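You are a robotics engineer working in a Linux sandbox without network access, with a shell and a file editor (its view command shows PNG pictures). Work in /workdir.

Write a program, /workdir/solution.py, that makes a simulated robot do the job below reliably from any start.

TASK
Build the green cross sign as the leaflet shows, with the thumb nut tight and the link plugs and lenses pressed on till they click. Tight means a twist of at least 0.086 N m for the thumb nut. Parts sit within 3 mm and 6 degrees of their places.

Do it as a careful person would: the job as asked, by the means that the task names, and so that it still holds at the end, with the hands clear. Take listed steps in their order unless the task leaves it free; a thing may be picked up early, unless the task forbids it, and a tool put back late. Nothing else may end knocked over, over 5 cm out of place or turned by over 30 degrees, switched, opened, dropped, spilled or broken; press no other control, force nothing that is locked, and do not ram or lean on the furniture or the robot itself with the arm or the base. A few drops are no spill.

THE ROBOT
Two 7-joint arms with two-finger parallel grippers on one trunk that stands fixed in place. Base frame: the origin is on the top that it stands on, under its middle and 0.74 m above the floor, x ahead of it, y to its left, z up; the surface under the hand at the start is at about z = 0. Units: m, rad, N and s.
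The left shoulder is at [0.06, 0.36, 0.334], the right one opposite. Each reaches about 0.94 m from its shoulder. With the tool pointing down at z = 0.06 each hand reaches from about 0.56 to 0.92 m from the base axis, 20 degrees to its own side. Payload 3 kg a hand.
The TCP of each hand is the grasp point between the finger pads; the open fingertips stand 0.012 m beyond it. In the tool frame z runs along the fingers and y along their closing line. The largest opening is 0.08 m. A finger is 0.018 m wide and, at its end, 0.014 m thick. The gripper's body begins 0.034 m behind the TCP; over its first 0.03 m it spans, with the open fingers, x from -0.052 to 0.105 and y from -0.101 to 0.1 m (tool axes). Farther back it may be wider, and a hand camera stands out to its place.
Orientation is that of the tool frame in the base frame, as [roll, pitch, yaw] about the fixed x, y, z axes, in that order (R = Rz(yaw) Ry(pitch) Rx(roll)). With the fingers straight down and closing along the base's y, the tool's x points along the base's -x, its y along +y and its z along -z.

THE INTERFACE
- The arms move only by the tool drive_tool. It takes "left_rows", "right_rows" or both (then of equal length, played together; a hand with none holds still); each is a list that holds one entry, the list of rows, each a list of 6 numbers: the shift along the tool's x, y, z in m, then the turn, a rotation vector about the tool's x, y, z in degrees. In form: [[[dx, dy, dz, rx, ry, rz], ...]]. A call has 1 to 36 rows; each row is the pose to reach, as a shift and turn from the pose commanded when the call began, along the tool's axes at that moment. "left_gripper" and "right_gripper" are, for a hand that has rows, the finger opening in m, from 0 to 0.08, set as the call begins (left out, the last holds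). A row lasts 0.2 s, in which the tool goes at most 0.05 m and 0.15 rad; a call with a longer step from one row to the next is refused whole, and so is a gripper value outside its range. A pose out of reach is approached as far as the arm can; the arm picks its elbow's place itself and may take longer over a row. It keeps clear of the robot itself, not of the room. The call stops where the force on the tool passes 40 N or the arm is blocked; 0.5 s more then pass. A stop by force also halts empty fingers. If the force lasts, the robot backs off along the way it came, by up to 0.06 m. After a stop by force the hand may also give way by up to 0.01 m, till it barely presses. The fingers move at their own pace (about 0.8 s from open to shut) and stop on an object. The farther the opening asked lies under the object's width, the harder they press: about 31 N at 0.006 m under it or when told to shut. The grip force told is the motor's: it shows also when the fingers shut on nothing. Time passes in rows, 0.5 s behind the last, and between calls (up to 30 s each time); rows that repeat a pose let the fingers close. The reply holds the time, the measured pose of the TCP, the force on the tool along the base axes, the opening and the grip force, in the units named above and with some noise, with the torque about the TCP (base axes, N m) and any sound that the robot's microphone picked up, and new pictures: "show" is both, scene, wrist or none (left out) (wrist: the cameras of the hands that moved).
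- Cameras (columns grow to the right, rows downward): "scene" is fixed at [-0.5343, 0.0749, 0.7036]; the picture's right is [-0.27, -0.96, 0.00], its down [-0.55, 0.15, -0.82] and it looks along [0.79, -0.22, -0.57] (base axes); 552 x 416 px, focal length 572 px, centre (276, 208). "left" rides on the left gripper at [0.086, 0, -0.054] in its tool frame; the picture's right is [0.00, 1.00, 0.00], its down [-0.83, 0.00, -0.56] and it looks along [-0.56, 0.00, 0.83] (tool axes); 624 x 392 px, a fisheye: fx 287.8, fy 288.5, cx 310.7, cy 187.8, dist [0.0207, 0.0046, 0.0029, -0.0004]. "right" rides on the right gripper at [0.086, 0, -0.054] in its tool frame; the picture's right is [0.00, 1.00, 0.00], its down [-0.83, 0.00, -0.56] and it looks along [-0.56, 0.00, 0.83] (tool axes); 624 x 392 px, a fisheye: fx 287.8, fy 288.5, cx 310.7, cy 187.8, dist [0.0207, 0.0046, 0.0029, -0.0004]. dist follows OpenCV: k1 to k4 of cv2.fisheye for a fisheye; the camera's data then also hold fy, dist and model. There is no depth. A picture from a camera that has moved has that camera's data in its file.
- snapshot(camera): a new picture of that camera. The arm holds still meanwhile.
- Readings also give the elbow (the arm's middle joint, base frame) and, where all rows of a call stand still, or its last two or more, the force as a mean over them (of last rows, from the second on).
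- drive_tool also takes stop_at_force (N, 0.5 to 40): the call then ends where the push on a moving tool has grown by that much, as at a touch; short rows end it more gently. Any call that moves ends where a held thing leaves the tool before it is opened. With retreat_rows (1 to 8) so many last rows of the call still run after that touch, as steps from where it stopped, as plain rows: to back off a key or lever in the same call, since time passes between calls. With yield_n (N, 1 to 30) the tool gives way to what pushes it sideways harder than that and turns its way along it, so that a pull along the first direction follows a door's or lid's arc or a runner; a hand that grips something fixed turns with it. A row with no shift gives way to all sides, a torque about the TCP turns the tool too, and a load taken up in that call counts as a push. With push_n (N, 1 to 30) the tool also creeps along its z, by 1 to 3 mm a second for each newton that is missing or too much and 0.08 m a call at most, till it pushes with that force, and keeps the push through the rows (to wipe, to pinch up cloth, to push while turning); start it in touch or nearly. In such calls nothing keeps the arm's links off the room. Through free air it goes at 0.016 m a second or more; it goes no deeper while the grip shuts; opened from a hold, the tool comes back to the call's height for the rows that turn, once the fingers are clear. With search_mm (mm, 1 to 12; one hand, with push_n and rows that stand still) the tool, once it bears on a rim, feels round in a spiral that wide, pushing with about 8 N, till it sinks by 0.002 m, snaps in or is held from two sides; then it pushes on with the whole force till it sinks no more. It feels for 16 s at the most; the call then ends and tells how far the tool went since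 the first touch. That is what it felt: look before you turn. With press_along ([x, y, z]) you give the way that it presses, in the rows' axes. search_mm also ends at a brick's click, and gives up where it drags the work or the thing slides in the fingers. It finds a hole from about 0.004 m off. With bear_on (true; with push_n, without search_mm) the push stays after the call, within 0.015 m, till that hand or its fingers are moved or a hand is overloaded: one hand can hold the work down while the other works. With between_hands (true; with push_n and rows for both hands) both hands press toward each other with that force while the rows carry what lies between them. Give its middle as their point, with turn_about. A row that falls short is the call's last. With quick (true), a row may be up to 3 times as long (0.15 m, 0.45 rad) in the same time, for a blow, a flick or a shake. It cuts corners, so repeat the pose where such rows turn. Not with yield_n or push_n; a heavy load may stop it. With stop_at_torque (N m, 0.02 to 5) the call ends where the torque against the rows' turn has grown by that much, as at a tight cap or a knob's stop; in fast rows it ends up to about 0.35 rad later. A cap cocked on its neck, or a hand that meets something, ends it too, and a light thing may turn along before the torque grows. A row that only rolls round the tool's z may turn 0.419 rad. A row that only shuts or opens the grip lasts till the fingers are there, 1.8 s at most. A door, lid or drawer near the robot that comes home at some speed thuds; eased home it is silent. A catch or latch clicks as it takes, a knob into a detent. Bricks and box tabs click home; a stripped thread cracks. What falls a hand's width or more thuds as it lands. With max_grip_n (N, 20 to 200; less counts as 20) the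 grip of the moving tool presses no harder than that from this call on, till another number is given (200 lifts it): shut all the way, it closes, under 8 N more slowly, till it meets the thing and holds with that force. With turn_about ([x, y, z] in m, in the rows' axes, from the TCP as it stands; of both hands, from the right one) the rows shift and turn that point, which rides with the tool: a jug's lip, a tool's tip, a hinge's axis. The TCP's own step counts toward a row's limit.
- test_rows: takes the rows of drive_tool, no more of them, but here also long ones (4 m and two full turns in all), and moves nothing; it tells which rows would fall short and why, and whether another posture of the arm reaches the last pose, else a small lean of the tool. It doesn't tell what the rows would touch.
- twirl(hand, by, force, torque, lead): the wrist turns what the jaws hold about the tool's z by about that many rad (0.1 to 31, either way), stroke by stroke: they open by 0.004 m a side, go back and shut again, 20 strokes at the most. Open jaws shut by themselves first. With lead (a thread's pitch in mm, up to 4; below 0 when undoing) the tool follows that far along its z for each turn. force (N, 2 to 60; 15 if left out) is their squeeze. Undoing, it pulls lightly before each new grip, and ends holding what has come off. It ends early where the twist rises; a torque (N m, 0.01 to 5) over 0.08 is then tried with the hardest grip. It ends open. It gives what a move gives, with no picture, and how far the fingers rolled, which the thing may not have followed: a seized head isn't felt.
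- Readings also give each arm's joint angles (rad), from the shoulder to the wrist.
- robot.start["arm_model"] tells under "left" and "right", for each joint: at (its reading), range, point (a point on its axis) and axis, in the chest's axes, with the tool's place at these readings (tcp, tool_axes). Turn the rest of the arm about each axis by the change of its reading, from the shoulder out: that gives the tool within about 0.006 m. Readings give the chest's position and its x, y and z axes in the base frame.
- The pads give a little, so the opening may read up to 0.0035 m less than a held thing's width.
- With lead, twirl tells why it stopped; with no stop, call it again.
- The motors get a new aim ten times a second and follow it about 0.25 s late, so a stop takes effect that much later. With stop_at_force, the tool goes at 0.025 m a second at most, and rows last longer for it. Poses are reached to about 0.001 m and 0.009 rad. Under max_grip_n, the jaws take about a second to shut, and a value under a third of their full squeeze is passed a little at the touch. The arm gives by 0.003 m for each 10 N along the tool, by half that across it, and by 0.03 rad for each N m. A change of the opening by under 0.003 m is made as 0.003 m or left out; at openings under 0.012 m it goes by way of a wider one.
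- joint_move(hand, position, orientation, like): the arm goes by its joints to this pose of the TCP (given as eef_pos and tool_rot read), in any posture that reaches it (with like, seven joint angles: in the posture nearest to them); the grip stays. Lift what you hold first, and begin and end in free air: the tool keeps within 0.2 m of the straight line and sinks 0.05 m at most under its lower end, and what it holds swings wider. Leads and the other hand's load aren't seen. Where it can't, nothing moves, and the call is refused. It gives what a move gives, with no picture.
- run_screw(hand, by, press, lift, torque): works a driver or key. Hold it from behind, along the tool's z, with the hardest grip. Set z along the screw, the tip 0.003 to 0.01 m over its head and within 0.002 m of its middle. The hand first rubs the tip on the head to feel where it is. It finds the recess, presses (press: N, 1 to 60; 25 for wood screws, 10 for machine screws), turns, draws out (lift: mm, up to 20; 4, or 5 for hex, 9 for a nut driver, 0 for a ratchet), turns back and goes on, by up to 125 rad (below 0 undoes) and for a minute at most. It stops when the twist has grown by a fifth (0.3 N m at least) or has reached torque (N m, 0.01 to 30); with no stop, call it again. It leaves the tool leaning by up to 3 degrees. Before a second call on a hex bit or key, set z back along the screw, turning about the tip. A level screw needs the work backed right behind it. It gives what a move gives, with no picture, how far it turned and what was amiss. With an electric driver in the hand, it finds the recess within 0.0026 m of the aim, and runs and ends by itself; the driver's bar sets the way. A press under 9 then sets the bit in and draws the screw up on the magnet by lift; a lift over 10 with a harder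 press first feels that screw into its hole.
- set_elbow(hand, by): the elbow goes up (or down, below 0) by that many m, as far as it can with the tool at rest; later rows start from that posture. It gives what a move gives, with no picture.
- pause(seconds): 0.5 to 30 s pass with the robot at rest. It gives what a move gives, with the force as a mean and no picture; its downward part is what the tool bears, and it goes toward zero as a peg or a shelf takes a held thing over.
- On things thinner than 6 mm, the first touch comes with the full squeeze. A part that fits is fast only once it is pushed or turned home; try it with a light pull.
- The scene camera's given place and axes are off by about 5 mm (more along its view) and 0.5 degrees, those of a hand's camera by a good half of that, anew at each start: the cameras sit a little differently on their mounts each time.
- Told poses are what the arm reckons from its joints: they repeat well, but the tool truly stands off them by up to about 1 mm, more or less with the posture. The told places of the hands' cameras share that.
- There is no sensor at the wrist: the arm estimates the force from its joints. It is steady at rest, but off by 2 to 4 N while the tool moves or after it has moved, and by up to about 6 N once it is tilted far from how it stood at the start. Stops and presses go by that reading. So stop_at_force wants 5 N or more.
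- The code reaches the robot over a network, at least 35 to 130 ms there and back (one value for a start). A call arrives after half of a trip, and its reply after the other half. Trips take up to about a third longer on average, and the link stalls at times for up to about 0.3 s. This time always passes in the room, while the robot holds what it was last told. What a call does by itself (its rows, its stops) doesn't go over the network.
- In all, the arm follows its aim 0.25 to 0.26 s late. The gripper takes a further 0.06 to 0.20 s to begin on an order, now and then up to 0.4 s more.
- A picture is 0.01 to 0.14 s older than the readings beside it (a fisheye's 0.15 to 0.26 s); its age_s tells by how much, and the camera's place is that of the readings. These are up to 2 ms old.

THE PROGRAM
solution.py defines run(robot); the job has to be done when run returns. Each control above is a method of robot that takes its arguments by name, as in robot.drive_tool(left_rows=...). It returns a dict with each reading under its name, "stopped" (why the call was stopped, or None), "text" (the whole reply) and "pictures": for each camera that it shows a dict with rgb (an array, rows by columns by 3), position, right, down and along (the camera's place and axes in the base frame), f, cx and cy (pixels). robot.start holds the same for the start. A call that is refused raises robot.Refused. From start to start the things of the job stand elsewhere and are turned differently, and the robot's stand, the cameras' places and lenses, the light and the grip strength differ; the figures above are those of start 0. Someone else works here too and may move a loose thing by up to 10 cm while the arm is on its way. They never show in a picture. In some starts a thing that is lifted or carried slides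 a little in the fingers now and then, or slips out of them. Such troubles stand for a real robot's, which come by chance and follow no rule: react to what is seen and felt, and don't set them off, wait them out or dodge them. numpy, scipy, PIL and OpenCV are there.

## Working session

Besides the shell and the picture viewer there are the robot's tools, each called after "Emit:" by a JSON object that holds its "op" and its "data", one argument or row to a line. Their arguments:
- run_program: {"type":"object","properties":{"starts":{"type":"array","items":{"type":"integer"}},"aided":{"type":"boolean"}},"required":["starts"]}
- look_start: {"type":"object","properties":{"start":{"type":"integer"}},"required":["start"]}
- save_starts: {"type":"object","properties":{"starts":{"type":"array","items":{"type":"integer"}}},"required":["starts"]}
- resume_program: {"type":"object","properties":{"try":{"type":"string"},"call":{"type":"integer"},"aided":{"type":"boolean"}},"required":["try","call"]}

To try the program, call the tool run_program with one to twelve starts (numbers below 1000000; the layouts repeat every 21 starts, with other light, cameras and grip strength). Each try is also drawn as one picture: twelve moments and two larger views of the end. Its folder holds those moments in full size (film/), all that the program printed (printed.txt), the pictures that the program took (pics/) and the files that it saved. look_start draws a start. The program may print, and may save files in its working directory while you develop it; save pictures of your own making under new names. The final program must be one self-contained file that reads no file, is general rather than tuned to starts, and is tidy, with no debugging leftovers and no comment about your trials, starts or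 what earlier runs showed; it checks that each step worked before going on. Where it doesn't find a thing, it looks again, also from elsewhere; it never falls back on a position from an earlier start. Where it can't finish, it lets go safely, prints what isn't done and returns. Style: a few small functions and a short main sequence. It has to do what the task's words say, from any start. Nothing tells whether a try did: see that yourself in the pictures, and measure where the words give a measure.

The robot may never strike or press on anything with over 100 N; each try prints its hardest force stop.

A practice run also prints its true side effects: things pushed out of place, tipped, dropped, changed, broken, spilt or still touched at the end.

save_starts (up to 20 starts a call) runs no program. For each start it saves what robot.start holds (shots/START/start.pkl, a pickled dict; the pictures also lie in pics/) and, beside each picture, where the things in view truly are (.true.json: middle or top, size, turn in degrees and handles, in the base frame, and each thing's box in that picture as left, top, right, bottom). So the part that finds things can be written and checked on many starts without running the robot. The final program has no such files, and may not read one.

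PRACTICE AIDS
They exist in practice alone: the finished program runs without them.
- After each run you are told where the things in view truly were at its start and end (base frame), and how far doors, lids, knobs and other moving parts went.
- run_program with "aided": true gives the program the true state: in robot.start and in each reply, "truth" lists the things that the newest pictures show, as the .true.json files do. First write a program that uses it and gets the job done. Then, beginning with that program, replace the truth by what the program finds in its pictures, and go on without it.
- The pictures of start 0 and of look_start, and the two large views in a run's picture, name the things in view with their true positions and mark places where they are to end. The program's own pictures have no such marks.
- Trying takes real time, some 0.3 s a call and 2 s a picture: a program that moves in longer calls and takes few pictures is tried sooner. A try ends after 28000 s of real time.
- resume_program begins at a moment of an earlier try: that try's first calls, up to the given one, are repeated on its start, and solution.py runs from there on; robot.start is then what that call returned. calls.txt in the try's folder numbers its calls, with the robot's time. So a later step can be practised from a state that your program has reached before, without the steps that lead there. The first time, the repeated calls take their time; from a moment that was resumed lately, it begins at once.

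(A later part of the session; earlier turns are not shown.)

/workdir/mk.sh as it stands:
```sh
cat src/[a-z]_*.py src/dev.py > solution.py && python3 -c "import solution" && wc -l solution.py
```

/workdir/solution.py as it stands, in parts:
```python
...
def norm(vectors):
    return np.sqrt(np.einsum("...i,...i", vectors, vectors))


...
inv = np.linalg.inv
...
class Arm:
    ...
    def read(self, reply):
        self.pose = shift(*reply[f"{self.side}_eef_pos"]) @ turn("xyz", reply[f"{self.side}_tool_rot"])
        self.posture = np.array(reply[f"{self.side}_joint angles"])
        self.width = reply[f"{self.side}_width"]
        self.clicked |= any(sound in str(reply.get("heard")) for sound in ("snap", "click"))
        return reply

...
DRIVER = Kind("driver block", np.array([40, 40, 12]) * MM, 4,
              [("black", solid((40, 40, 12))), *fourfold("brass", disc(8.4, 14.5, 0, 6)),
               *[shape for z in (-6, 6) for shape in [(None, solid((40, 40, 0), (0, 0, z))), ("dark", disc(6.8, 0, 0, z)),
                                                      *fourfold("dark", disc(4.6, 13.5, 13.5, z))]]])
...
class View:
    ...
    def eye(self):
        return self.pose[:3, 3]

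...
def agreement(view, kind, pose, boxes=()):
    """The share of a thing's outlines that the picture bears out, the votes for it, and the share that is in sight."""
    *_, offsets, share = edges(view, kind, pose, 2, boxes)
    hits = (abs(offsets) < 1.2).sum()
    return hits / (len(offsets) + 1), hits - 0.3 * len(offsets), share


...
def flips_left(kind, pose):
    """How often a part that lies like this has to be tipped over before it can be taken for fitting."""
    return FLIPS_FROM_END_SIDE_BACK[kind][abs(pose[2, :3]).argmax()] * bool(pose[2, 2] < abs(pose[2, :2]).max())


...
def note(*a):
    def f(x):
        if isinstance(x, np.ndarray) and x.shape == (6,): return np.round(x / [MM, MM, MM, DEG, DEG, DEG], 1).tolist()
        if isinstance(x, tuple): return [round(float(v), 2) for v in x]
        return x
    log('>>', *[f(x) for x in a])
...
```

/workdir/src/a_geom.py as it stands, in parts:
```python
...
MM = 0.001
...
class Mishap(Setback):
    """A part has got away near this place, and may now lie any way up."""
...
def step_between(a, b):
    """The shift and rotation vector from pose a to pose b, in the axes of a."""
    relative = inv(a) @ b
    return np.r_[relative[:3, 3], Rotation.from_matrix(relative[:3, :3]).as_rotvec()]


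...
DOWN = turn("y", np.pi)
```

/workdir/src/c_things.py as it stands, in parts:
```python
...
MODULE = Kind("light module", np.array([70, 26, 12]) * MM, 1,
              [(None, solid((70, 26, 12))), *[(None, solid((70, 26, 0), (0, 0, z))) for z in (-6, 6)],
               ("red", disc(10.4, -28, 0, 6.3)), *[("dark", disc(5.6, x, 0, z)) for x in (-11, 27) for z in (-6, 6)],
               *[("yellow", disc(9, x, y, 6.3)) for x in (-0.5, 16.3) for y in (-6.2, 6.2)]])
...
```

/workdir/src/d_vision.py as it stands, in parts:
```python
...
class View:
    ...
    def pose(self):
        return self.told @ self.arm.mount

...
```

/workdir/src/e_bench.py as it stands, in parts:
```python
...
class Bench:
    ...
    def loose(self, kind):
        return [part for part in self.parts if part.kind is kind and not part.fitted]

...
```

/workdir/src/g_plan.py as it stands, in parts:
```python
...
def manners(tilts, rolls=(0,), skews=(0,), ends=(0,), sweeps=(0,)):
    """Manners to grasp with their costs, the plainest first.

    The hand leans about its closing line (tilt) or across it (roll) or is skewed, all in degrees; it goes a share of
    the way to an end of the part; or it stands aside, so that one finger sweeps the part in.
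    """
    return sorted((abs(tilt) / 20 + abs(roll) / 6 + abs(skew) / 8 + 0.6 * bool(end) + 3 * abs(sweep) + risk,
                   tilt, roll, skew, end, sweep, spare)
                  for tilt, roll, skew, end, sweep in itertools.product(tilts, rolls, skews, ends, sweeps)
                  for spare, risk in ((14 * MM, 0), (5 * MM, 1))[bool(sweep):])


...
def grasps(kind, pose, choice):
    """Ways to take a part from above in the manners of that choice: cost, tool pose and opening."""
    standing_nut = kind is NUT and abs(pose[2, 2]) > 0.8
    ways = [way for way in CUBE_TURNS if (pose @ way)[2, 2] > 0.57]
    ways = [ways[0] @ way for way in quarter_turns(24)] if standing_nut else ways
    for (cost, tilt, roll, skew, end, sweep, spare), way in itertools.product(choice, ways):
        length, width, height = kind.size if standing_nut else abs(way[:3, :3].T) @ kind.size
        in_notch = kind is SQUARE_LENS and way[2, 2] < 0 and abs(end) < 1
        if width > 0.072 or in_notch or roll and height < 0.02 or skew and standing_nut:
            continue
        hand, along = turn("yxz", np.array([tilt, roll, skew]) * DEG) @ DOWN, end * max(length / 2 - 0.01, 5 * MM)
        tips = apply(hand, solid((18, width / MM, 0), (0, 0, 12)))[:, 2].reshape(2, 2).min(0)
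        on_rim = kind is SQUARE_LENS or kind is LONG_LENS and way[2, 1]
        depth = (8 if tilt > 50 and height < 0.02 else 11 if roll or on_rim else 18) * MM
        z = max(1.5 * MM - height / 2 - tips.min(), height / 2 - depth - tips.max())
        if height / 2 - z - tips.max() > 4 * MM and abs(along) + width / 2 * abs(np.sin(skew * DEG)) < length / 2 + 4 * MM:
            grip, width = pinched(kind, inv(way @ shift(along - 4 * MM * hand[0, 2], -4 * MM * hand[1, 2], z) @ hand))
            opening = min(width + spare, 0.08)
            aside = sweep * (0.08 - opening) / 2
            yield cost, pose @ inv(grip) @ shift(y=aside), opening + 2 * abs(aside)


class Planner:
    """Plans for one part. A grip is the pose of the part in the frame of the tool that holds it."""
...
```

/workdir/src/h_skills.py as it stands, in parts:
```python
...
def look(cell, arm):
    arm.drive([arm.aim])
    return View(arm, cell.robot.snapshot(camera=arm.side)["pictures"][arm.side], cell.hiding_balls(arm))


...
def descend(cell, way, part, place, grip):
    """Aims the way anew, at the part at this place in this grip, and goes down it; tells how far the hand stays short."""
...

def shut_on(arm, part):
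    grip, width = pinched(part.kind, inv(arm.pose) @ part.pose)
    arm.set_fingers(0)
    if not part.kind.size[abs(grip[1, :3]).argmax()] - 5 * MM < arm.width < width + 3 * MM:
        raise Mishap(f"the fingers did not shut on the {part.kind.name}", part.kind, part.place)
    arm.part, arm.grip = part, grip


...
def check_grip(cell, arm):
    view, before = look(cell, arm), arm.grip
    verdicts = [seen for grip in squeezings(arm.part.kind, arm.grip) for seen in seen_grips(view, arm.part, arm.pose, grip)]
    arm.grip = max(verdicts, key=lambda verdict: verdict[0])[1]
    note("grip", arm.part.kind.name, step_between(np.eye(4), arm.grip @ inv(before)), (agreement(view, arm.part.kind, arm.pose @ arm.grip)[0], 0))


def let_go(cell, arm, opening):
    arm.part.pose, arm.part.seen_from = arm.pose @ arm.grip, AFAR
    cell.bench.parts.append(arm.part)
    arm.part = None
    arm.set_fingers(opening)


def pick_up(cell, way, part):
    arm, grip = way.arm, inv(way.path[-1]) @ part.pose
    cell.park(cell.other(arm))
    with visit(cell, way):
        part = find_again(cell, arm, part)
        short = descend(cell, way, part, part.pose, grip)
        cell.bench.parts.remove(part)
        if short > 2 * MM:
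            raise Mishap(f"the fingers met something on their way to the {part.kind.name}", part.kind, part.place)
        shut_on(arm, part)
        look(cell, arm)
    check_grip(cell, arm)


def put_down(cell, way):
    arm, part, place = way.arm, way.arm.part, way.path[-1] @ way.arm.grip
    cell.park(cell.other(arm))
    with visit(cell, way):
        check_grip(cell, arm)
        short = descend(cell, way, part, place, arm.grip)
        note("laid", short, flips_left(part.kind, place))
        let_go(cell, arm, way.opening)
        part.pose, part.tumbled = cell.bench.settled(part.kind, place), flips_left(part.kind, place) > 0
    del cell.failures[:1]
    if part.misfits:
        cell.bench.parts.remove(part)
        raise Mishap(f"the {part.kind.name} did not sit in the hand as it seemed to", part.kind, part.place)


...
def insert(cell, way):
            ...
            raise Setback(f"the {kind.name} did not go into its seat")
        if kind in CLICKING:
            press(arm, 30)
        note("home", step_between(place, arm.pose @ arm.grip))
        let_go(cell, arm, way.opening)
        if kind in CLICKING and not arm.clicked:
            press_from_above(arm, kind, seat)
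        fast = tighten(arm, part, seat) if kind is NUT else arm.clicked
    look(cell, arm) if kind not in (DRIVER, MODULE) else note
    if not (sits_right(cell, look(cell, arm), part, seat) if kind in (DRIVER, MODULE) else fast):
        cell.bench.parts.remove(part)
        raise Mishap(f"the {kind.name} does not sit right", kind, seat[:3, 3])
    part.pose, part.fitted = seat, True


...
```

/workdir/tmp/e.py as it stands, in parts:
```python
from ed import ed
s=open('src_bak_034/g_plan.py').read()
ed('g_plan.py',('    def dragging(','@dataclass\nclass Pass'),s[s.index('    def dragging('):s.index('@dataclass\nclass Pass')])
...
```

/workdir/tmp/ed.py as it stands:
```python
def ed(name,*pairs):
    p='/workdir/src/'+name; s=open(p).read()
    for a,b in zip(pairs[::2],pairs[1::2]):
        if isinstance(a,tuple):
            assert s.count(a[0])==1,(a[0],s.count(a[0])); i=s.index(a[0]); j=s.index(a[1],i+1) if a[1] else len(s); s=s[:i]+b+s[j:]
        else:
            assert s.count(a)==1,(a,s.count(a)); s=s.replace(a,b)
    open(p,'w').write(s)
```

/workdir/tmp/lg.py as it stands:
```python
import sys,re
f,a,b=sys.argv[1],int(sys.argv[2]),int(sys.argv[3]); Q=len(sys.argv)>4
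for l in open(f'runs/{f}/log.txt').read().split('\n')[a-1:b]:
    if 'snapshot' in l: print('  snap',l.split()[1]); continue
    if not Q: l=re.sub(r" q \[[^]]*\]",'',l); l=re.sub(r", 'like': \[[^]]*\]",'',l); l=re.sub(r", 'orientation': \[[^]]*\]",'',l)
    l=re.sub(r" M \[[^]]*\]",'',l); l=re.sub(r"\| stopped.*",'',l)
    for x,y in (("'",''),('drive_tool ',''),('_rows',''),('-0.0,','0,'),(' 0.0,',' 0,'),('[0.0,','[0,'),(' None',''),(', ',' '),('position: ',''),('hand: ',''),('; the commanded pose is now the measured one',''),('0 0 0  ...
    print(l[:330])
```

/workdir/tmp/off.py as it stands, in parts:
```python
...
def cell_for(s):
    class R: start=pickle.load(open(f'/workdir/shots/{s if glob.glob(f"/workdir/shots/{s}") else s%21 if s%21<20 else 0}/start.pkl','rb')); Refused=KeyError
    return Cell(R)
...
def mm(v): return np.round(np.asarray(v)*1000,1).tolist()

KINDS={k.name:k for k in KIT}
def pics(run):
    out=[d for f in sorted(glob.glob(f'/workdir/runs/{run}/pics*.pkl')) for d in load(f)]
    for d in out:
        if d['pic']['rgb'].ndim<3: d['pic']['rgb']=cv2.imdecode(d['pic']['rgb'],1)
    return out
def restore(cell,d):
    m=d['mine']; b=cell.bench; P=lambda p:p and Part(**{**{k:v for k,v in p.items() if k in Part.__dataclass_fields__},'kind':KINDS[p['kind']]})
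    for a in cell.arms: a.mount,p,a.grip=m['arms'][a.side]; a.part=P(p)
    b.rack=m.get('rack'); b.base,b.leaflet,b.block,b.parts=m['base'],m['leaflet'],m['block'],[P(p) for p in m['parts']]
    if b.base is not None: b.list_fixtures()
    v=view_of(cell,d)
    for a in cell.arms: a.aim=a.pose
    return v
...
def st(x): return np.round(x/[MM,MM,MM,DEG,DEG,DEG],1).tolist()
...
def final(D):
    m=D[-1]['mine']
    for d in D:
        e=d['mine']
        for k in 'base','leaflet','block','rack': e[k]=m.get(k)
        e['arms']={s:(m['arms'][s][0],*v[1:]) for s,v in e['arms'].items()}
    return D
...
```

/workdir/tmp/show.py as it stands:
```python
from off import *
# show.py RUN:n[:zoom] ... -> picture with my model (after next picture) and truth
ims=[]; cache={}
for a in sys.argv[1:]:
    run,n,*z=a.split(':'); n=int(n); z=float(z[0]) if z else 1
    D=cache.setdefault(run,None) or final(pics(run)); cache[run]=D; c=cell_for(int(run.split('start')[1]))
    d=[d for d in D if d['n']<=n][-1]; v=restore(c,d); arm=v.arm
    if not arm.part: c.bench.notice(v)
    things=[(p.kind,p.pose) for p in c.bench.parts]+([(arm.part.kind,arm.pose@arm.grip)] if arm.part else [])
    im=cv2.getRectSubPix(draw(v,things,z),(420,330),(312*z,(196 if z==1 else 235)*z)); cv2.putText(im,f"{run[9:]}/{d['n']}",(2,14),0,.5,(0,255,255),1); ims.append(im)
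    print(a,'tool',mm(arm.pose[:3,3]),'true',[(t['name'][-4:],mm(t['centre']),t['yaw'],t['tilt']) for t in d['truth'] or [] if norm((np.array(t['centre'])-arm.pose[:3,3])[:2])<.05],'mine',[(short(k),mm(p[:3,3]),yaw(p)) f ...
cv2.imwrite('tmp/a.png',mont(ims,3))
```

```bash
cd /workdir/tmp && python3 -c "
from ed import ed
ed('h_skills.py','(0.25, 0.13, -75)','(0.33, 0.1, -60)')"; cd /workdir; python3 tmp/lg.py 036_start75 403 419; python3 tmp/lg.py 036_start75 440 450;python3 tmp/lg.py 036_start75 464 474; python3 tmp/lg.py 036_start75 894 912
```

```text
# 350 704.6 joint_move {left [0.523 0.079 0.395]} -> [0.5234 0.0801 0.3945] F [-0.2 0.7 0.7] w 0.0099 0.0  
# 351 706.1 joint_move {left [0.521 0.239 0.495]} -> [0.5212 0.2395 0.4951] F [1.8 1.3 0.6] w 0.0099 0.0  
# 352 708.1 joint_move {left [0.45 0.37 0.58]} -> [0.451 0.3703 0.5797] F [0.6 1.6 0.6] w 0.0099 0.1  
# 353 709.2 {right: [still 1] right_gripper: 0.038} -> [0.36 -0.63 0.5498] F [-0.3 -1.5 -0.2] w 0.0379 0.0  
# 354 711.0 joint_move {right [0.468 -0.519 0.424]} -> [0.4686 -0.5188 0.4233] F [-0.4 -1.3 0.9] w 0.0379 0.0  cpu0.2
# 355 713.2 joint_move {right [0.494 -0.359 0.296]} -> [0.4938 -0.3586 0.2959] F [-0.6 -1.3 1.3] w 0.0379 0.2  
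# 356 714.6 joint_move {right [0.424 -0.212 0.179]} -> [0.4235 -0.2124 0.1783] F [1.5 -1.2 1.7] w 0.0379 0.0  
# 357 717.1 joint_move {right [0.289 -0.137 0.081]} -> [0.2893 -0.136 0.0811] F [0.7 -0.8 0.8] w 0.0379 0.1  
# 358 717.9 {right: [still 1]} -> [0.2889 -0.1364 0.0811] F [0.6 -0.4 0.8] w 0.0379 0.1  
  snap 359
>> seen light module [0.9 -0.5 0 0 0 0.1] 0.7302 29.095
# 360 722.5 {right: [0.0009 -0.0002 0.0556 -0.0377 0 0.0602 12] stop_at_force: 7} -> [0.2805 -0.1655 0.0345] F [0 0.4 0.7] w 0.0379 0.0  cpu1.5
# 361 723.7 {right: [-0.0032 0 0.0051 0 0 0 2] stop_at_force: 7} -> [0.2804 -0.166 0.0317] F [-0.5 1.2 0.3] w 0.0379 0.0 stopped in row 2 (right hand): the force on the tool changed by as much as was asked; the commanded pose now lies on the rows line as far along as the tool got stopped in row 2 (right hand): the force on the t
# 362 724.5 {right: [0.0015 0 -0.0023 0 0 0 1]} -> [0.2803 -0.1657 0.0345] F [-1.1 0 -0.4] w 0.0379 0.0  
# 363 725.9 {right: [-0.0001 0.0005 -0.0551 -0.1137 -0.0856 0.0367 4]} -> [0.2875 -0.1375 0.0814] F [1.7 -0.5 0.9] w 0.0379 0.1  
>> SETBACK the fingers met something on their way to the light module
# 364 728.3 joint_move {right [0.424 -0.214 0.179]} -> [0.4239 -0.2143 0.179] F [-0.9 -0.7 0.4] w 0.0379 0.0  cpu0.3
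# 384 780.8 {left: [still 1] left_gripper: 0.08} -> [0.2644 -0.1446 0.1698] F [2.6 1.3 2.8] w 0.0799 0.0  cpu21.3
# 385 783.9 joint_move {left [0.252 -0.182 0.083]} -> [0.2517 -0.1822 0.0828] F [-0.1 1.3 1.1] w 0.0799 0.2  cpu0.2
# 386 784.7 {left: [still 1]} -> [0.2516 -0.1823 0.083] F [-0.2 1.3 1.0] w 0.0799 0.0  
  snap 387
>> seen light module [0.5 0.6 0 0 0 0.5] 0.7677 33.005
# 388 787.7 {left: [0.0007 -0.0003 0.0298 0.1625 0.0015 0.4521 6] stop_at_force: 7} -> [0.2603 -0.1854 0.0548] F [-0.4 1.9 3.0] w 0.0799 0.0  cpu1.1
# 389 789.9 {left: [0.0092 0 0.0254 0 0 0 7] stop_at_force: 7} -> [0.2608 -0.1859 0.0305] F [1.1 -0.3 3.8] w 0.0798 0.1 stopped in row 7 (left hand): the force on the tool changed by as much as was asked; the commanded pose now lies on the rows line as far along as the tool got stopped in row 7 (left hand): the force on the tool
# 390 790.9 {left: [-0.0082 0.0001 -0.0229 0 0 0 2]} -> [0.2606 -0.1849 0.0552] F [-1.0 0.4 1.1] w 0.0799 0.1  
# 391 792.1 {left: [0.0002 0.0005 -0.03 0.2496 -0.233 0.1207 3]} -> [0.2515 -0.181 0.0831] F [0.3 1.9 1.4] w 0.0799 0.1  
>> SETBACK the fingers met something on their way to the light module
# 392 794.1 joint_move {left [0.221 -0.186 0.17]} -> [0.2216 -0.1866 0.1697] F [1.7 1.5 1.5] w 0.0799 0.1  cpu0.2
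# 405 832.4 {left: [still 1] left_gripper: 0.08} -> [0.2638 -0.1438 0.17] F [0.9 2.0 0.7] w 0.0799 0.0  cpu19.7
# 406 835.4 joint_move {left [0.253 -0.183 0.083]} -> [0.2534 -0.1829 0.0832] F [-0.3 3.0 2.2] w 0.0799 0.1  cpu0.2
# 407 836.2 {left: [still 1]} -> [0.2534 -0.183 0.0831] F [-0.1 2.8 2.0] w 0.0799 0.1  
  snap 408
>> seen light module [-0.4 -0.4 0 0 0 0.1] 0.7767 33.35
# 409 839.8 {left: [0.0005 -0.0002 0.0302 -0.0268 -0.0018 0.0797 7] stop_at_force: 7} -> [0.2641 -0.1858 0.055] F [-0.2 1.2 2.5] w 0.0799 0.1  cpu1.5
# 410 842.0 {left: [-0.0092 0 0.0254 0 0 0 7] stop_at_force: 7} -> [0.2633 -0.1863 0.0312] F [-0.2 1.6 3.4] w 0.0799 0.0 stopped in row 7 (left hand): the force on the tool changed by as much as was asked; the commanded pose now lies on the rows line as far along as the tool got stopped in row 7 (left hand): the force on the too
# 411 843.1 {left: [0.0081 0 -0.0222 0 0 0 2]} -> [0.2634 -0.1857 0.0557] F [0.2 1.0 0.3] w 0.0799 0.1  
# 412 844.1 {left: [0.0003 -0.0006 -0.0299 -0.1069 0.0608 0.0438 2]} -> [0.2544 -0.1818 0.0831] F [1.0 2.5 2.4] w 0.0799 0.1  
>> SETBACK the fingers met something on their way to the light module
# 413 847.6 joint_move {left [0.385 -0.128 0.276]} -> [0.3845 -0.1278 0.276] F [0.1 2.0 1.5] w 0.0799 0.0  cpu0.2
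# 790 1541.1 joint_move {left [0.557 0.07 0.394]} -> [0.5572 0.0694 0.3941] F [1.8 1.9 2.1] w 0.0099 0.1  
# 791 1543.0 joint_move {left [0.539 0.24 0.497]} -> [0.5388 0.2399 0.4977] F [1.4 -0.2 2.0] w 0.0099 0.1  
# 792 1544.8 joint_move {left [0.45 0.37 0.58]} -> [0.4495 0.3706 0.5798] F [0.2 0.8 0.2] w 0.0099 0.1  
# 793 1546.4 {right: [still 1] right_gripper: 0.08} -> [0.3599 -0.6295 0.5495] F [-0.1 -0.7 0.6] w 0.0799 0.0  
# 794 1548.2 joint_move {right [0.424 -0.705 0.481]} -> [0.4244 -0.7047 0.4805] F [0.6 0.3 0.3] w 0.0799 0.2  cpu0.2
# 795 1549.9 joint_move {right [0.538 -0.668 0.394]} -> [0.5381 -0.6688 0.3936] F [-0.3 -1.1 1.4] w 0.0799 0.0  
# 796 1551.3 joint_move {right [0.575 -0.588 0.299]} -> [0.5744 -0.588 0.2982] F [1.7 -0.7 1.3] w 0.0799 0.0  
# 797 1552.6 joint_move {right [0.56 -0.476 0.204]} -> [0.5594 -0.4754 0.2034] F [0.9 -0.7 1.2] w 0.0799 0.0  
# 798 1553.8 joint_move {right [0.483 -0.359 0.133]} -> [0.483 -0.3588 0.1329] F [0.4 -1.1 1.0] w 0.0799 0.1  
# 799 1555.0 joint_move {right [0.359 -0.271 0.104]} -> [0.3588 -0.2717 0.1032] F [0.2 -1.2 0.2] w 0.0799 0.0  
# 800 1555.8 {right: [still 1]} -> [0.359 -0.2716 0.1032] F [0.4 -0.9 0.3] w 0.0799 0.1  
  snap 801
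>> seen light module [-0.2 0 -0.8 0 0.1 -0.0] 0.6579 23.345
# 802 1559.0 {right: [0.0007 0.0002 0.0297 0.0299 -0.0002 0.082 6] stop_at_force: 7} -> [0.3635 -0.2634 0.0751] F [1.0 -1.0 1.3] w 0.0799 0.2  cpu1.4
# 803 1562.0 {right: [0.014 0 0.0385 0 0 0 11] stop_at_force: 7} -> [0.3633 -0.2631 0.0367] F [-0.8 -0.7 1.4] w 0.0798 0.0 stopped in row 11 (right hand): the force on the tool changed by as much as was asked; the commanded pose now lies on the rows line as far along as the tool got stopped in row 11 (right hand): the force on t
# 804 1563.3 {right: [-0.0131 -0.0001 -0.0364 0 0 0 3]} -> [0.3633 -0.2631 0.0751] F [-0.3 -0.4 -1.7] w 0.0799 0.0  
# 805 1564.3 {right: [0.0001 -0.0001 -0.03 0.0222 -0.1756 0.3141 2]} -> [0.3575 -0.2724 0.1037] F [-1.2 0 -0.3] w 0.0799 0.1  
>> SETBACK the fingers met something on their way to the light module
# 806 1566.3 joint_move {right [0.412 -0.289 0.161]} -> [0.4118 -0.2895 0.1609] F [-1.2 -0.2 0.8] w 0.0799 0.1  cpu0.7
```

```bash
cd /workdir; OMP_NUM_THREADS=1 python3 tmp/show.py 036_start75:359:2 036_start75:387:2 036_start75:408:2 036_start75:801:2 036_start75:780:2 036_start75:380:2
```

```text
036_start75:359:2 tool [288.9, -136.4, 81.1] true [('dule', [309.0, -123.0, 28.0], 135.0, 0)] mine [('mod', [307.6, -122.3, 28.0], 134.9)]
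036_start75:387:2 tool [251.6, -182.3, 83.0] true [('dule', [265.0, -187.0, 18.0], -129.0, 180)] mine [('mod', [263.9, -186.5, 18.0], -129.4)]
036_start75:408:2 tool [253.4, -183.0, 83.1] true [('dule', [265.0, -187.0, 18.0], -129.0, 180)] mine [('mod', [265.1, -186.3, 18.0], -129.1)]
036_start75:801:2 tool [359.0, -271.6, 103.2] true [('dule', [365.0, -261.0, 25.0], -31.0, 90)] mine [('mod', [364.1, -262.0, 25.0], -30.7)]
036_start75:780:2 tool [337.1, -164.9, 170.0] true [('lock', [358.0, -172.0, 28.0], -45.0, 0), (' nut', [358.0, -173.0, 41.0], -20.0, 0)] mine [('dri', [357.3, -172.2, 28.0], 44.9), ('nut', [357.3, -172.2, 41.0], 44.9)]
036_start75:380:2 tool [306.7, -187.6, 169.9] true [('dule', [265.0, -187.0, 18.0], -129.0, 180)] mine []
```

View /workdir/tmp/a.png

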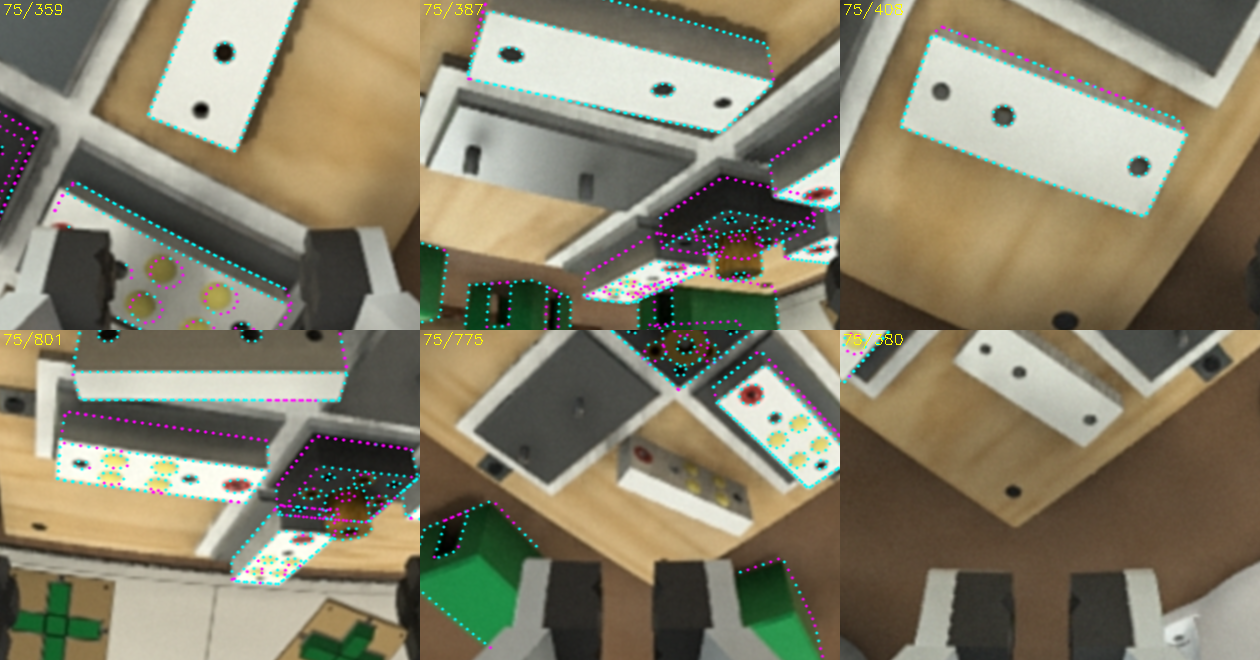

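```bash
cd /workdir/tmp && cat > e1.py <<'EOF'
from ed import ed
ed('g_plan.py',
'''    the way to an end of the part; or it stands aside, so that one finger sweeps the part in.
''','''    the way to an end of the part; or it stands aside, so that one finger sweeps the part in. Where room is short, the
    fingers open with less to spare, or stay higher above the ground.
''',
'''                   tilt, roll, skew, end, sweep, spare)
''','''                   tilt, roll, skew, end, sweep, spare * MM, above * MM)
''',
'''for spare, risk in ((14 * MM, 0), (5 * MM, 1))[bool(sweep):])''',
'''for spare, above, risk in ((14, 1.5, 0), (5, 1.5, 1), (5, 5, 2.5))[bool(sweep):2 if sweep or roll else 3])''',
'for (cost, tilt, roll, skew, end, sweep, spare), way in','for (cost, tilt, roll, skew, end, sweep, spare, above), way in',
'z = max(1.5 * MM - height / 2','z = max(above - height / 2')
ed('h_skills.py','''        if short > 2 * MM:
            raise Mishap(f"the fingers met''','''        if short > 2 * MM + way.lenience:
            raise Mishap(f"the fingers met''')
EOF
python3 e1.py; cd /workdir; cat > tmp/x.py <<'EOF'
from off import *
D=final(pics('036_start75')); c=cell_for(75)
for n in 359,801:
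    d=[d for d in D if d['n']==n][0]; restore(c,d)
    p=[p for p in c.bench.loose(MODULE) if p.tumbled][0]
    for step in Planner.taking,Planner.freeing:
        t=time.time(); w=step(Planner(c,p,0),p.pose); print(n,step.__name__,w and (w.arm.side,w.cost,w.opening,st(step_between(p.pose@DOWN if p.pose[2,2]>0 else p.pose,w.path[-1]))),time.time()-t)
last=None
for d in pics('036_start77'):
    for t in d['truth'] or []:
        if 'label' in t['name'] and t['name'].startswith('dr'):
            s=(t['name'],mm(t['centre']),t['yaw'],t['tilt'])
            if s!=last: print(d['n'],s,t.get('size')); last=s
EOF
OMP_NUM_THREADS=1 python3 tmp/x.py
```

```text
359 taking ('right', np.float64(10.37086176333811), np.float64(0.07500000000000002), [-0.0, 1.4, -13.4, 15.7, -15.7, 89.0]) 0.33013248443603516
359 freeing ('left', np.float64(5.285821416611117), np.float64(0.031000000000000003), [-25.0, 0.0, -11.0, -0.0, -0.0, -180.0]) 2.2440648078918457
801 taking None 1.4303691387176514
801 freeing ('left', np.float64(1.477214722568842), np.float64(0.026000000000000002), [-0.0, -7.0, -0.0, 0.0, 127.3, 127.3]) 0.8368253707885742
```

```bash
cd /workdir; ls runs/036_start77; cat > tmp/x.py <<'EOF'
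from off import *
last={}
for d in pics('036_start77'):
    for t in d['truth'] or []:
        if t['name'] not in KINDS:
            s=(t['name'],mm(t['centre']),t['yaw'],t['tilt'])
            if s!=last.get(s[0]): print(d['n'],s,t.get('size')); last[s[0]]=s
EOF
OMP_NUM_THREADS=1 python3 tmp/x.py | cut -c1-150 | head -40; grep -n "lon\|SETB" runs/036_start77/log.txt | grep ">>" | cut -c1-150 | sed -n '15,70p'
```

```text
calls.txt
film
film.png
log.txt
pics
pics00.pkl
pics01.pkl
pics02.pkl
pics03.pkl
pics04.pkl
pics05.pkl
pics06.pkl
pics07.pkl
pics08.pkl
pics09.pkl
pics10.pkl
pics11.pkl
printed.txt
solution.py
6 ('sign leaflet', [525.0, 46.0, 133.0], -46.0, 0) [0.42, 0.193, 0.265]
11 ('side panel', [610.0, -418.0, 46.0], -135.0, 0) [0.23, 0.011, 0.074]
15 ('label clip', [543.0, -567.0, 14.0], -45.0, 0) [0.05, 0.014, 0.027]
24 ('plug block', [174.0, 82.0, 6.0], -45.0, 0) [0.052, 0.144, 0.012]
1194 ('label clip', [562.0, -564.0, 7.0], -44.0, 90) [0.05, 0.014, 0.027]
1260:>> grip long lens [-0.3, -0.0, -0.2, -0.0, 0.1, 0.0] [0.46, 0.0]
1264:>> grip long lens [-0.4, -0.0, -0.2, -0.0, 0.1, -0.1] [0.44, 0.0]
1286:>> seen long lens [0.3, -0.6, -0.0, -0.0, 0.0, -0.0] 0.8463 16.1
1296:>> grip long lens [0.4, 0.0, 0.6, 0.0, -0.5, 0.0] [0.87, 0.0]
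1304:>> SETBACK a long lens slipped out of the fingers
1322:>> found long lens [0.4682, -0.4121, 0.027] [-0.0, -1.0, 0.0] 0.7376 9.545 True
1328:>> seen long lens [-0.4, 0.0, 0.1, -0.0, 0.0, 0.0] 0.6964 9.545
1338:>> grip long lens [24.3, 0.2, 57.6, 0.3, -179.7, 0.5] [0.63, 0.0]
1346:>> SETBACK a long lens slipped out of the fingers
1368:>> SETBACK the long lens is not where it was
1390:>> seen long lens [0.4, -0.5, 0.0, 0.0, 0.0, 0.2] 0.8584 0.0
1400:>> grip long lens [0.6, -0.0, -0.4, 0.0, 0.3, -0.0] [0.85, 0.0]
1405:>> grip long lens [0.2, -0.0, -0.0, 0.0, -0.3, -0.0] [0.83, 0.0]
1418:>> seen long lens [-0.9, -0.2, 0.0, 0.0, -0.0, -0.2] 0.8241 7.2
1428:>> grip long lens [0.4, 0.0, 0.2, 0.0, 0.1, -0.0] [0.95, 0.0]
1432:>> grip long lens [-0.2, 0.0, -0.1, 0.0, -0.1, -0.0] [0.75, 0.0]
1448:>> SETBACK the long lens is not where it was
1472:>> SETBACK the long lens is not where it was
1496:>> SETBACK the long lens does not lie as it seemed to
1502:>> SETBACK the long lens is not where it was
1524:>> SETBACK the long lens is not where it was
1549:>> SETBACK the long lens does not lie as it seemed to
1554:>> seen long lens [1.0, 0.2, -0.0, 0.0, 0.0, -0.7] 0.6425 0.0
1564:>> grip long lens [28.4, 0.1, -0.0, 44.7, 0.3, -174.3] [0.39, 0.0]
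1569:>> grip long lens [28.3, 0.0, 5.2, 29.5, 0.2, -177.5] [0.36, 0.0]
1582:>> seen long lens [0.2, 0.1, -0.0, 0.0, 0.0, -1.4] 0.7873 8.8
1592:>> grip long lens [0.4, 0.0, -0.2, 0.0, -0.3, -0.0] [0.76, 0.0]
1597:>> grip long lens [0.1, -0.0, 0.0, -0.0, -0.1, -0.0] [0.78, 0.0]
1615:>> seen long lens [-0.3, 0.1, -0.0, -0.0, 0.0, 0.0] 0.8127 89.6
1625:>> grip long lens [-5.8, -2.3, 1.3, -5.8, 3.2, -13.2] [0.94, 0.0]
1630:>> grip long lens [-0.4, -0.9, 2.3, -2.8, -0.5, -0.6] [0.58, 0.0]
1631:>> SETBACK there is less room round the long lens than it seemed
1638:>> SETBACK a long lens slipped out of the fingers
1659:>> found long lens [0.2561, -0.4299, 0.042] [1.0, -0.0, -0.0] 0.8418 6.555 True
1669:>> seen long lens [0.0, -0.1, -0.6, 0.1, 0.0, -0.0] 0.8418 6.555
1679:>> grip long lens [0.4, -0.0, 0.2, -0.0, -0.5, -0.0] [0.99, 0.0]
1688:>> SETBACK a long lens slipped out of the fingers
1782:>> found long lens [0.0621, 0.0862, 0.0202] [0.0152, 0.0225, -0.9996] 0.6589 3.7081 True
1787:>> seen long lens [0.8, 0.8, 0.0, 0.0, 0.0, -0.3] 0.5522 3.7081
1797:>> grip long lens [0.2, 0.0, -0.5, 0.1, -1.1, -0.1] [0.6, 0.0]
1805:>> SETBACK a long lens slipped out of the fingers
1833:>> found long lens [0.3854, -0.397, 0.027] [0.0, -1.0, -0.0] 0.8131 11.27 True
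1845:>> seen long lens [0.2, 0.0, -0.2, 0.0, -0.4, -0.0] 0.4968 11.27
1855:>> grip long lens [18.8, -0.1, 65.5, 0.5, 172.8, 0.0] [0.17, 0.0]
1861:>> SETBACK a long lens slipped out of the fingers
1876:>> found long lens [0.1845, -0.1131, 0.0472] [-0.9615, -0.2749, 0.0004] 0.6661 3.4638 True
1888:>> seen long lens [0.1, -0.4, -0.1, 0.0, 0.0, 0.0] 0.6661 3.4638
1898:>> grip long lens [1.7, 0.1, -0.7, 0.1, -1.5, -0.0] [0.81, 0.0]
1903:>> grip long lens [0.0, 0.0, 0.5, 0.0, -0.2, -0.1] [0.31, 0.0]
1921:>> seen long lens [-5.3, -0.9, 0.0, 0.0, -0.0, 4.1] 0.801 10.5638
1931:>> grip long lens [0.1, -0.0, 0.2, -0.0, -0.3, -0.0] [0.33, 0.0]
1935:>> grip long lens [-0.4, -0.0, 0.4, -0.0, 0.2, -0.0] [0.44, 0.0]
```

```bash
cd /workdir; python3 tmp/lg.py 036_start77 1296 1304;python3 tmp/lg.py 036_start77 1338 1346; cat > tmp/x.py <<'EOF'
from off import *
for d in pics('036_start77'):
    if 1100<d['n']<1420: print(d['n'],[(t['name'][:3],np.round(mm(t['centre'])).astype(int).tolist(),t['tilt']) for t in d['truth'] or [] if t['name'] in ('label clip',) or t['name']=='long lens' and t['centre'][1]<-.3])
EOF
OMP_NUM_THREADS=1 python3 tmp/x.py | cut -c1-170 | head -24; cat tmp/stress.py
```

```text
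>> grip long lens [0.4 0 0.6 0 -0.5 0.0] [0.87 0.0]
# 1148 1900.7 joint_move {right [0.608 -0.272 0.175]} -> [0.6072 -0.2719 0.175] F [1.7 2.1 -3.4] w 0.0536 35.0 stops so far: 1 the hardest at 45 N cpu0.7
# 1149 1902.5 joint_move {right [0.527 -0.37 0.134]} -> [0.5267 -0.3699 0.1344] F [3.7 3.6 -2.3] w 0.0536 35.1 stops so far: 1 the hardest at 45 N 
# 1150 1904.3 joint_move {right [0.431 -0.403 0.123]} -> [0.431 -0.403 0.1237] F [2.4 1.1 -1.8] w 0.0536 35.2 stops so far: 1 the hardest at 45 N 
>> FORCED 0.1237
# 1151 1905.3 {right: [still 1] right_gripper: 0.062} -> [0.4311 -0.4031 0.1236] F [2.3 1.2 -1.4] w 0.0616 0.3 heard: thud | stops so far: 1 the hardest at 45 N 
# 1152 1906.9 {right: [still 1] right_gripper: 0.0} -> [0.4311 -0.4031 0.1235] F [2.4 1.1 -1.6] w 0.0 27.3 stops so far: 1 the hardest at 45 N 
# 1153 1907.9 {right: [still 1] right_gripper: 0.01} -> [0.4311 -0.4032 0.1235] F [2.5 1.1 -1.5] w 0.0099 0.0 stops so far: 1 the hardest at 45 N 
>> SETBACK a long lens slipped out of the fingers
>> grip long lens [24.3 0.2 57.6 0.3 -179.7 0.5] [0.63 0.0]
# 1185 1962.6 joint_move {right [0.556 -0.382 0.187]} -> [0.5558 -0.3819 0.1871] F [0.5 1.6 -3.2] w 0.0412 35.2 stops so far: 1 the hardest at 45 N cpu3.7
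# 1186 1964.4 joint_move {right [0.523 -0.458 0.197]} -> [0.5224 -0.4577 0.1969] F [1.1 0.5 -4.9] w 0.0412 35.1 stops so far: 1 the hardest at 45 N 
# 1187 1966.3 joint_move {right [0.521 -0.554 0.31]} -> [0.5207 -0.5548 0.3103] F [1.6 2.2 -4.2] w 0.0412 34.8 stops so far: 1 the hardest at 45 N 
>> FORCED 0.3103
# 1188 1967.3 {right: [still 1] right_gripper: 0.049} -> [0.5206 -0.5532 0.3098] F [2.5 1.5 -2.4] w 0.0491 0.1 heard: thud | stops so far: 1 the hardest at 45 N 
# 1189 1968.7 {right: [still 1] right_gripper: 0.0} -> [0.5206 -0.554 0.3099] F [1.3 1.1 -2.4] w 0.0 21.8 stops so far: 1 the hardest at 45 N 
# 1190 1969.8 {right: [still 1] right_gripper: 0.01} -> [0.5206 -0.554 0.3099] F [1.3 1.1 -2.5] w 0.0099 0.1 stops so far: 1 the hardest at 45 N 
>> SETBACK a long lens slipped out of the fingers
1107 [('lon', [219, -399, 21], 0), ('lon', [577, -346, 21], 0)]
1112 [('lon', [219, -399, 21], 0), ('lon', [577, -346, 21], 0)]
1116 [('lon', [219, -399, 21], 0), ('lon', [577, -346, 21], 0)]
1119 [('lon', [219, -399, 21], 0), ('lon', [577, -346, 21], 0)]
1127 [('lon', [219, -399, 21], 0), ('lon', [577, -346, 21], 0)]
1138 [('lon', [219, -399, 21], 0), ('lon', [577, -346, 21], 0)]
1143 [('lon', [219, -399, 21], 0), ('lon', [577, -346, 21], 0)]
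1147 [('lon', [219, -399, 21], 0), ('lon', [577, -346, 21], 0)]
1159 [('lon', [219, -399, 21], 0), ('lon', [468, -412, 27], 90), ('lon', [577, -346, 21], 0)]
1163 [('lon', [219, -399, 21], 0), ('lon', [468, -412, 27], 90), ('lon', [577, -346, 21], 0)]
1166 [('lon', [219, -399, 21], 0), ('lon', [468, -412, 27], 90), ('lon', [577, -346, 21], 0)]
1170 [('lon', [219, -399, 21], 0), ('lon', [468, -412, 27], 90), ('lon', [577, -346, 21], 0)]
1175 [('lon', [219, -399, 21], 0), ('lon', [468, -412, 27], 90), ('lon', [577, -346, 21], 0)]
1180 [('lon', [219, -399, 21], 0), ('lon', [468, -412, 27], 90), ('lon', [577, -346, 21], 0)]
1184 [('lon', [219, -399, 21], 0), ('lon', [468, -388, 82], 90), ('lon', [577, -346, 21], 0)]
1194 [('lon', [219, -399, 21], 0), ('lon', [511, -547, 28], 10), ('lon', [577, -346, 21], 0), ('lab', [562, -564, 7], 90)]
1197 [('lon', [219, -399, 21], 0), ('lon', [511, -547, 28], 10), ('lon', [577, -346, 21], 0), ('lab', [562, -564, 7], 90)]
1200 [('lon', [219, -399, 21], 0), ('lon', [511, -547, 28], 10), ('lon', [577, -346, 21], 0), ('lab', [562, -564, 7], 90)]
1204 [('lon', [219, -399, 21], 0), ('lon', [511, -547, 28], 10), ('lon', [577, -346, 21], 0), ('lab', [562, -564, 7], 90)]
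1207 [('lon', [219, -399, 21], 0), ('lon', [511, -547, 28], 10), ('lon', [577, -346, 21], 0)]
1211 [('lon', [219, -399, 21], 0), ('lon', [511, -547, 28], 10), ('lon', [577, -346, 21], 0), ('lab', [562, -564, 7], 90)]
1214 [('lon', [219, -399, 21], 0), ('lon', [511, -547, 28], 10), ('lon', [577, -346, 21], 0), ('lab', [562, -564, 7], 90)]
1217 [('lon', [219, -399, 21], 0), ('lon', [511, -547, 28], 10), ('lon', [577, -346, 21], 0), ('lab', [562, -564, 7], 90)]
1220 [('lon', [219, -399, 21], 0), ('lon', [511, -547, 28], 10), ('lon', [577, -346, 21], 0), ('lab', [562, -564, 7], 90)]


_check = Arm.check_load
_DICE = []
def _drop(self, reply):
    if not _DICE: _DICE.append(np.random.default_rng(int(self.robot.start['pictures']['left']['rgb'].sum())))
    by_joints = any(f.name == 'joint_move' for f in traceback.extract_stack()[-3:])
    rate = {PLUG: 0.5, DRIVER: 2.5, NUT: 3, SQUARE_LENS: 2.5, MODULE: 1.6}.get(self.part and self.part.kind, 1) * (0.09 if by_joints else 0.008)
    if self.part and self.width > 8 * MM and _DICE[0].random() < rate:
        note("FORCED", self.pose[2, 3])
        self.robot.drive_tool(**self.rows([self.aim]), **{f"{self.side}_gripper": min(0.08, self.width + 0.008)})
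        reply = self.read(self.robot.drive_tool(**self.rows([self.aim]), **{f"{self.side}_gripper": 0.0}))
    _check(self, reply)
Arm.check_load = _drop
```

```bash
cd /workdir/tmp && cat > e1.py <<'EOF'
from ed import ed
ed('h_skills.py',
'''    view, before = look(cell, arm), arm.grip
''','''    view = look(cell, arm)
''',
('''    arm.grip = max(verdicts, key=lambda verdict: verdict[0])[1]
''','''

def let_go'''),
'''    note("grip", arm.part.kind.name, step_between(np.eye(4), (g := max(verdicts, key=lambda v: v[0])[1]) @ inv(arm.grip)), (agreement(view, arm.part.kind, arm.pose @ g)[0], 0))
    arm.grip = max(verdicts, key=lambda verdict: verdict[0])[1]
''',
'''        shut_on(arm, part)
        look(cell, arm)
''','''        shut_on(arm, part)
''',
'''        short = descend(cell, way, part, place, arm.grip)
        note("laid", short, flips_left(part.kind, place))
''','''        descend(cell, way, part, place, arm.grip)
        note("laid", norm((arm.pose - way.path[-1])[:3, 3]), flips_left(part.kind, place))
''',
'''    look(cell, arm) if kind not in (DRIVER, MODULE) else note
''','')
EOF
python3 e1.py; cd /workdir; cat > mkfinal.sh <<'EOF'
cat src/[a-z]_*.py | grep -v '^ *note(' > solution.py
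EOF
sh mk.sh; python3 -c "import ast;ast.parse(open('solution.py').read())"; grep -n -A8 "^def check_grip" src/h_skills.py | cut -c1-100
```

```text
1715 solution.py
192:def check_grip(cell, arm):
193-    view = look(cell, arm)
194-    verdicts = [seen for grip in squeezings(arm.part.kind, arm.grip) for seen in seen_grips(view
195-    note("grip", arm.part.kind.name, step_between(np.eye(4), (g := max(verdicts, key=lambda v: v
196-    arm.grip = max(verdicts, key=lambda verdict: verdict[0])[1]
197-
198-
199-def let_go(cell, arm, opening):
200-    arm.part.pose, arm.part.seen_from = arm.pose @ arm.grip, AFAR
```

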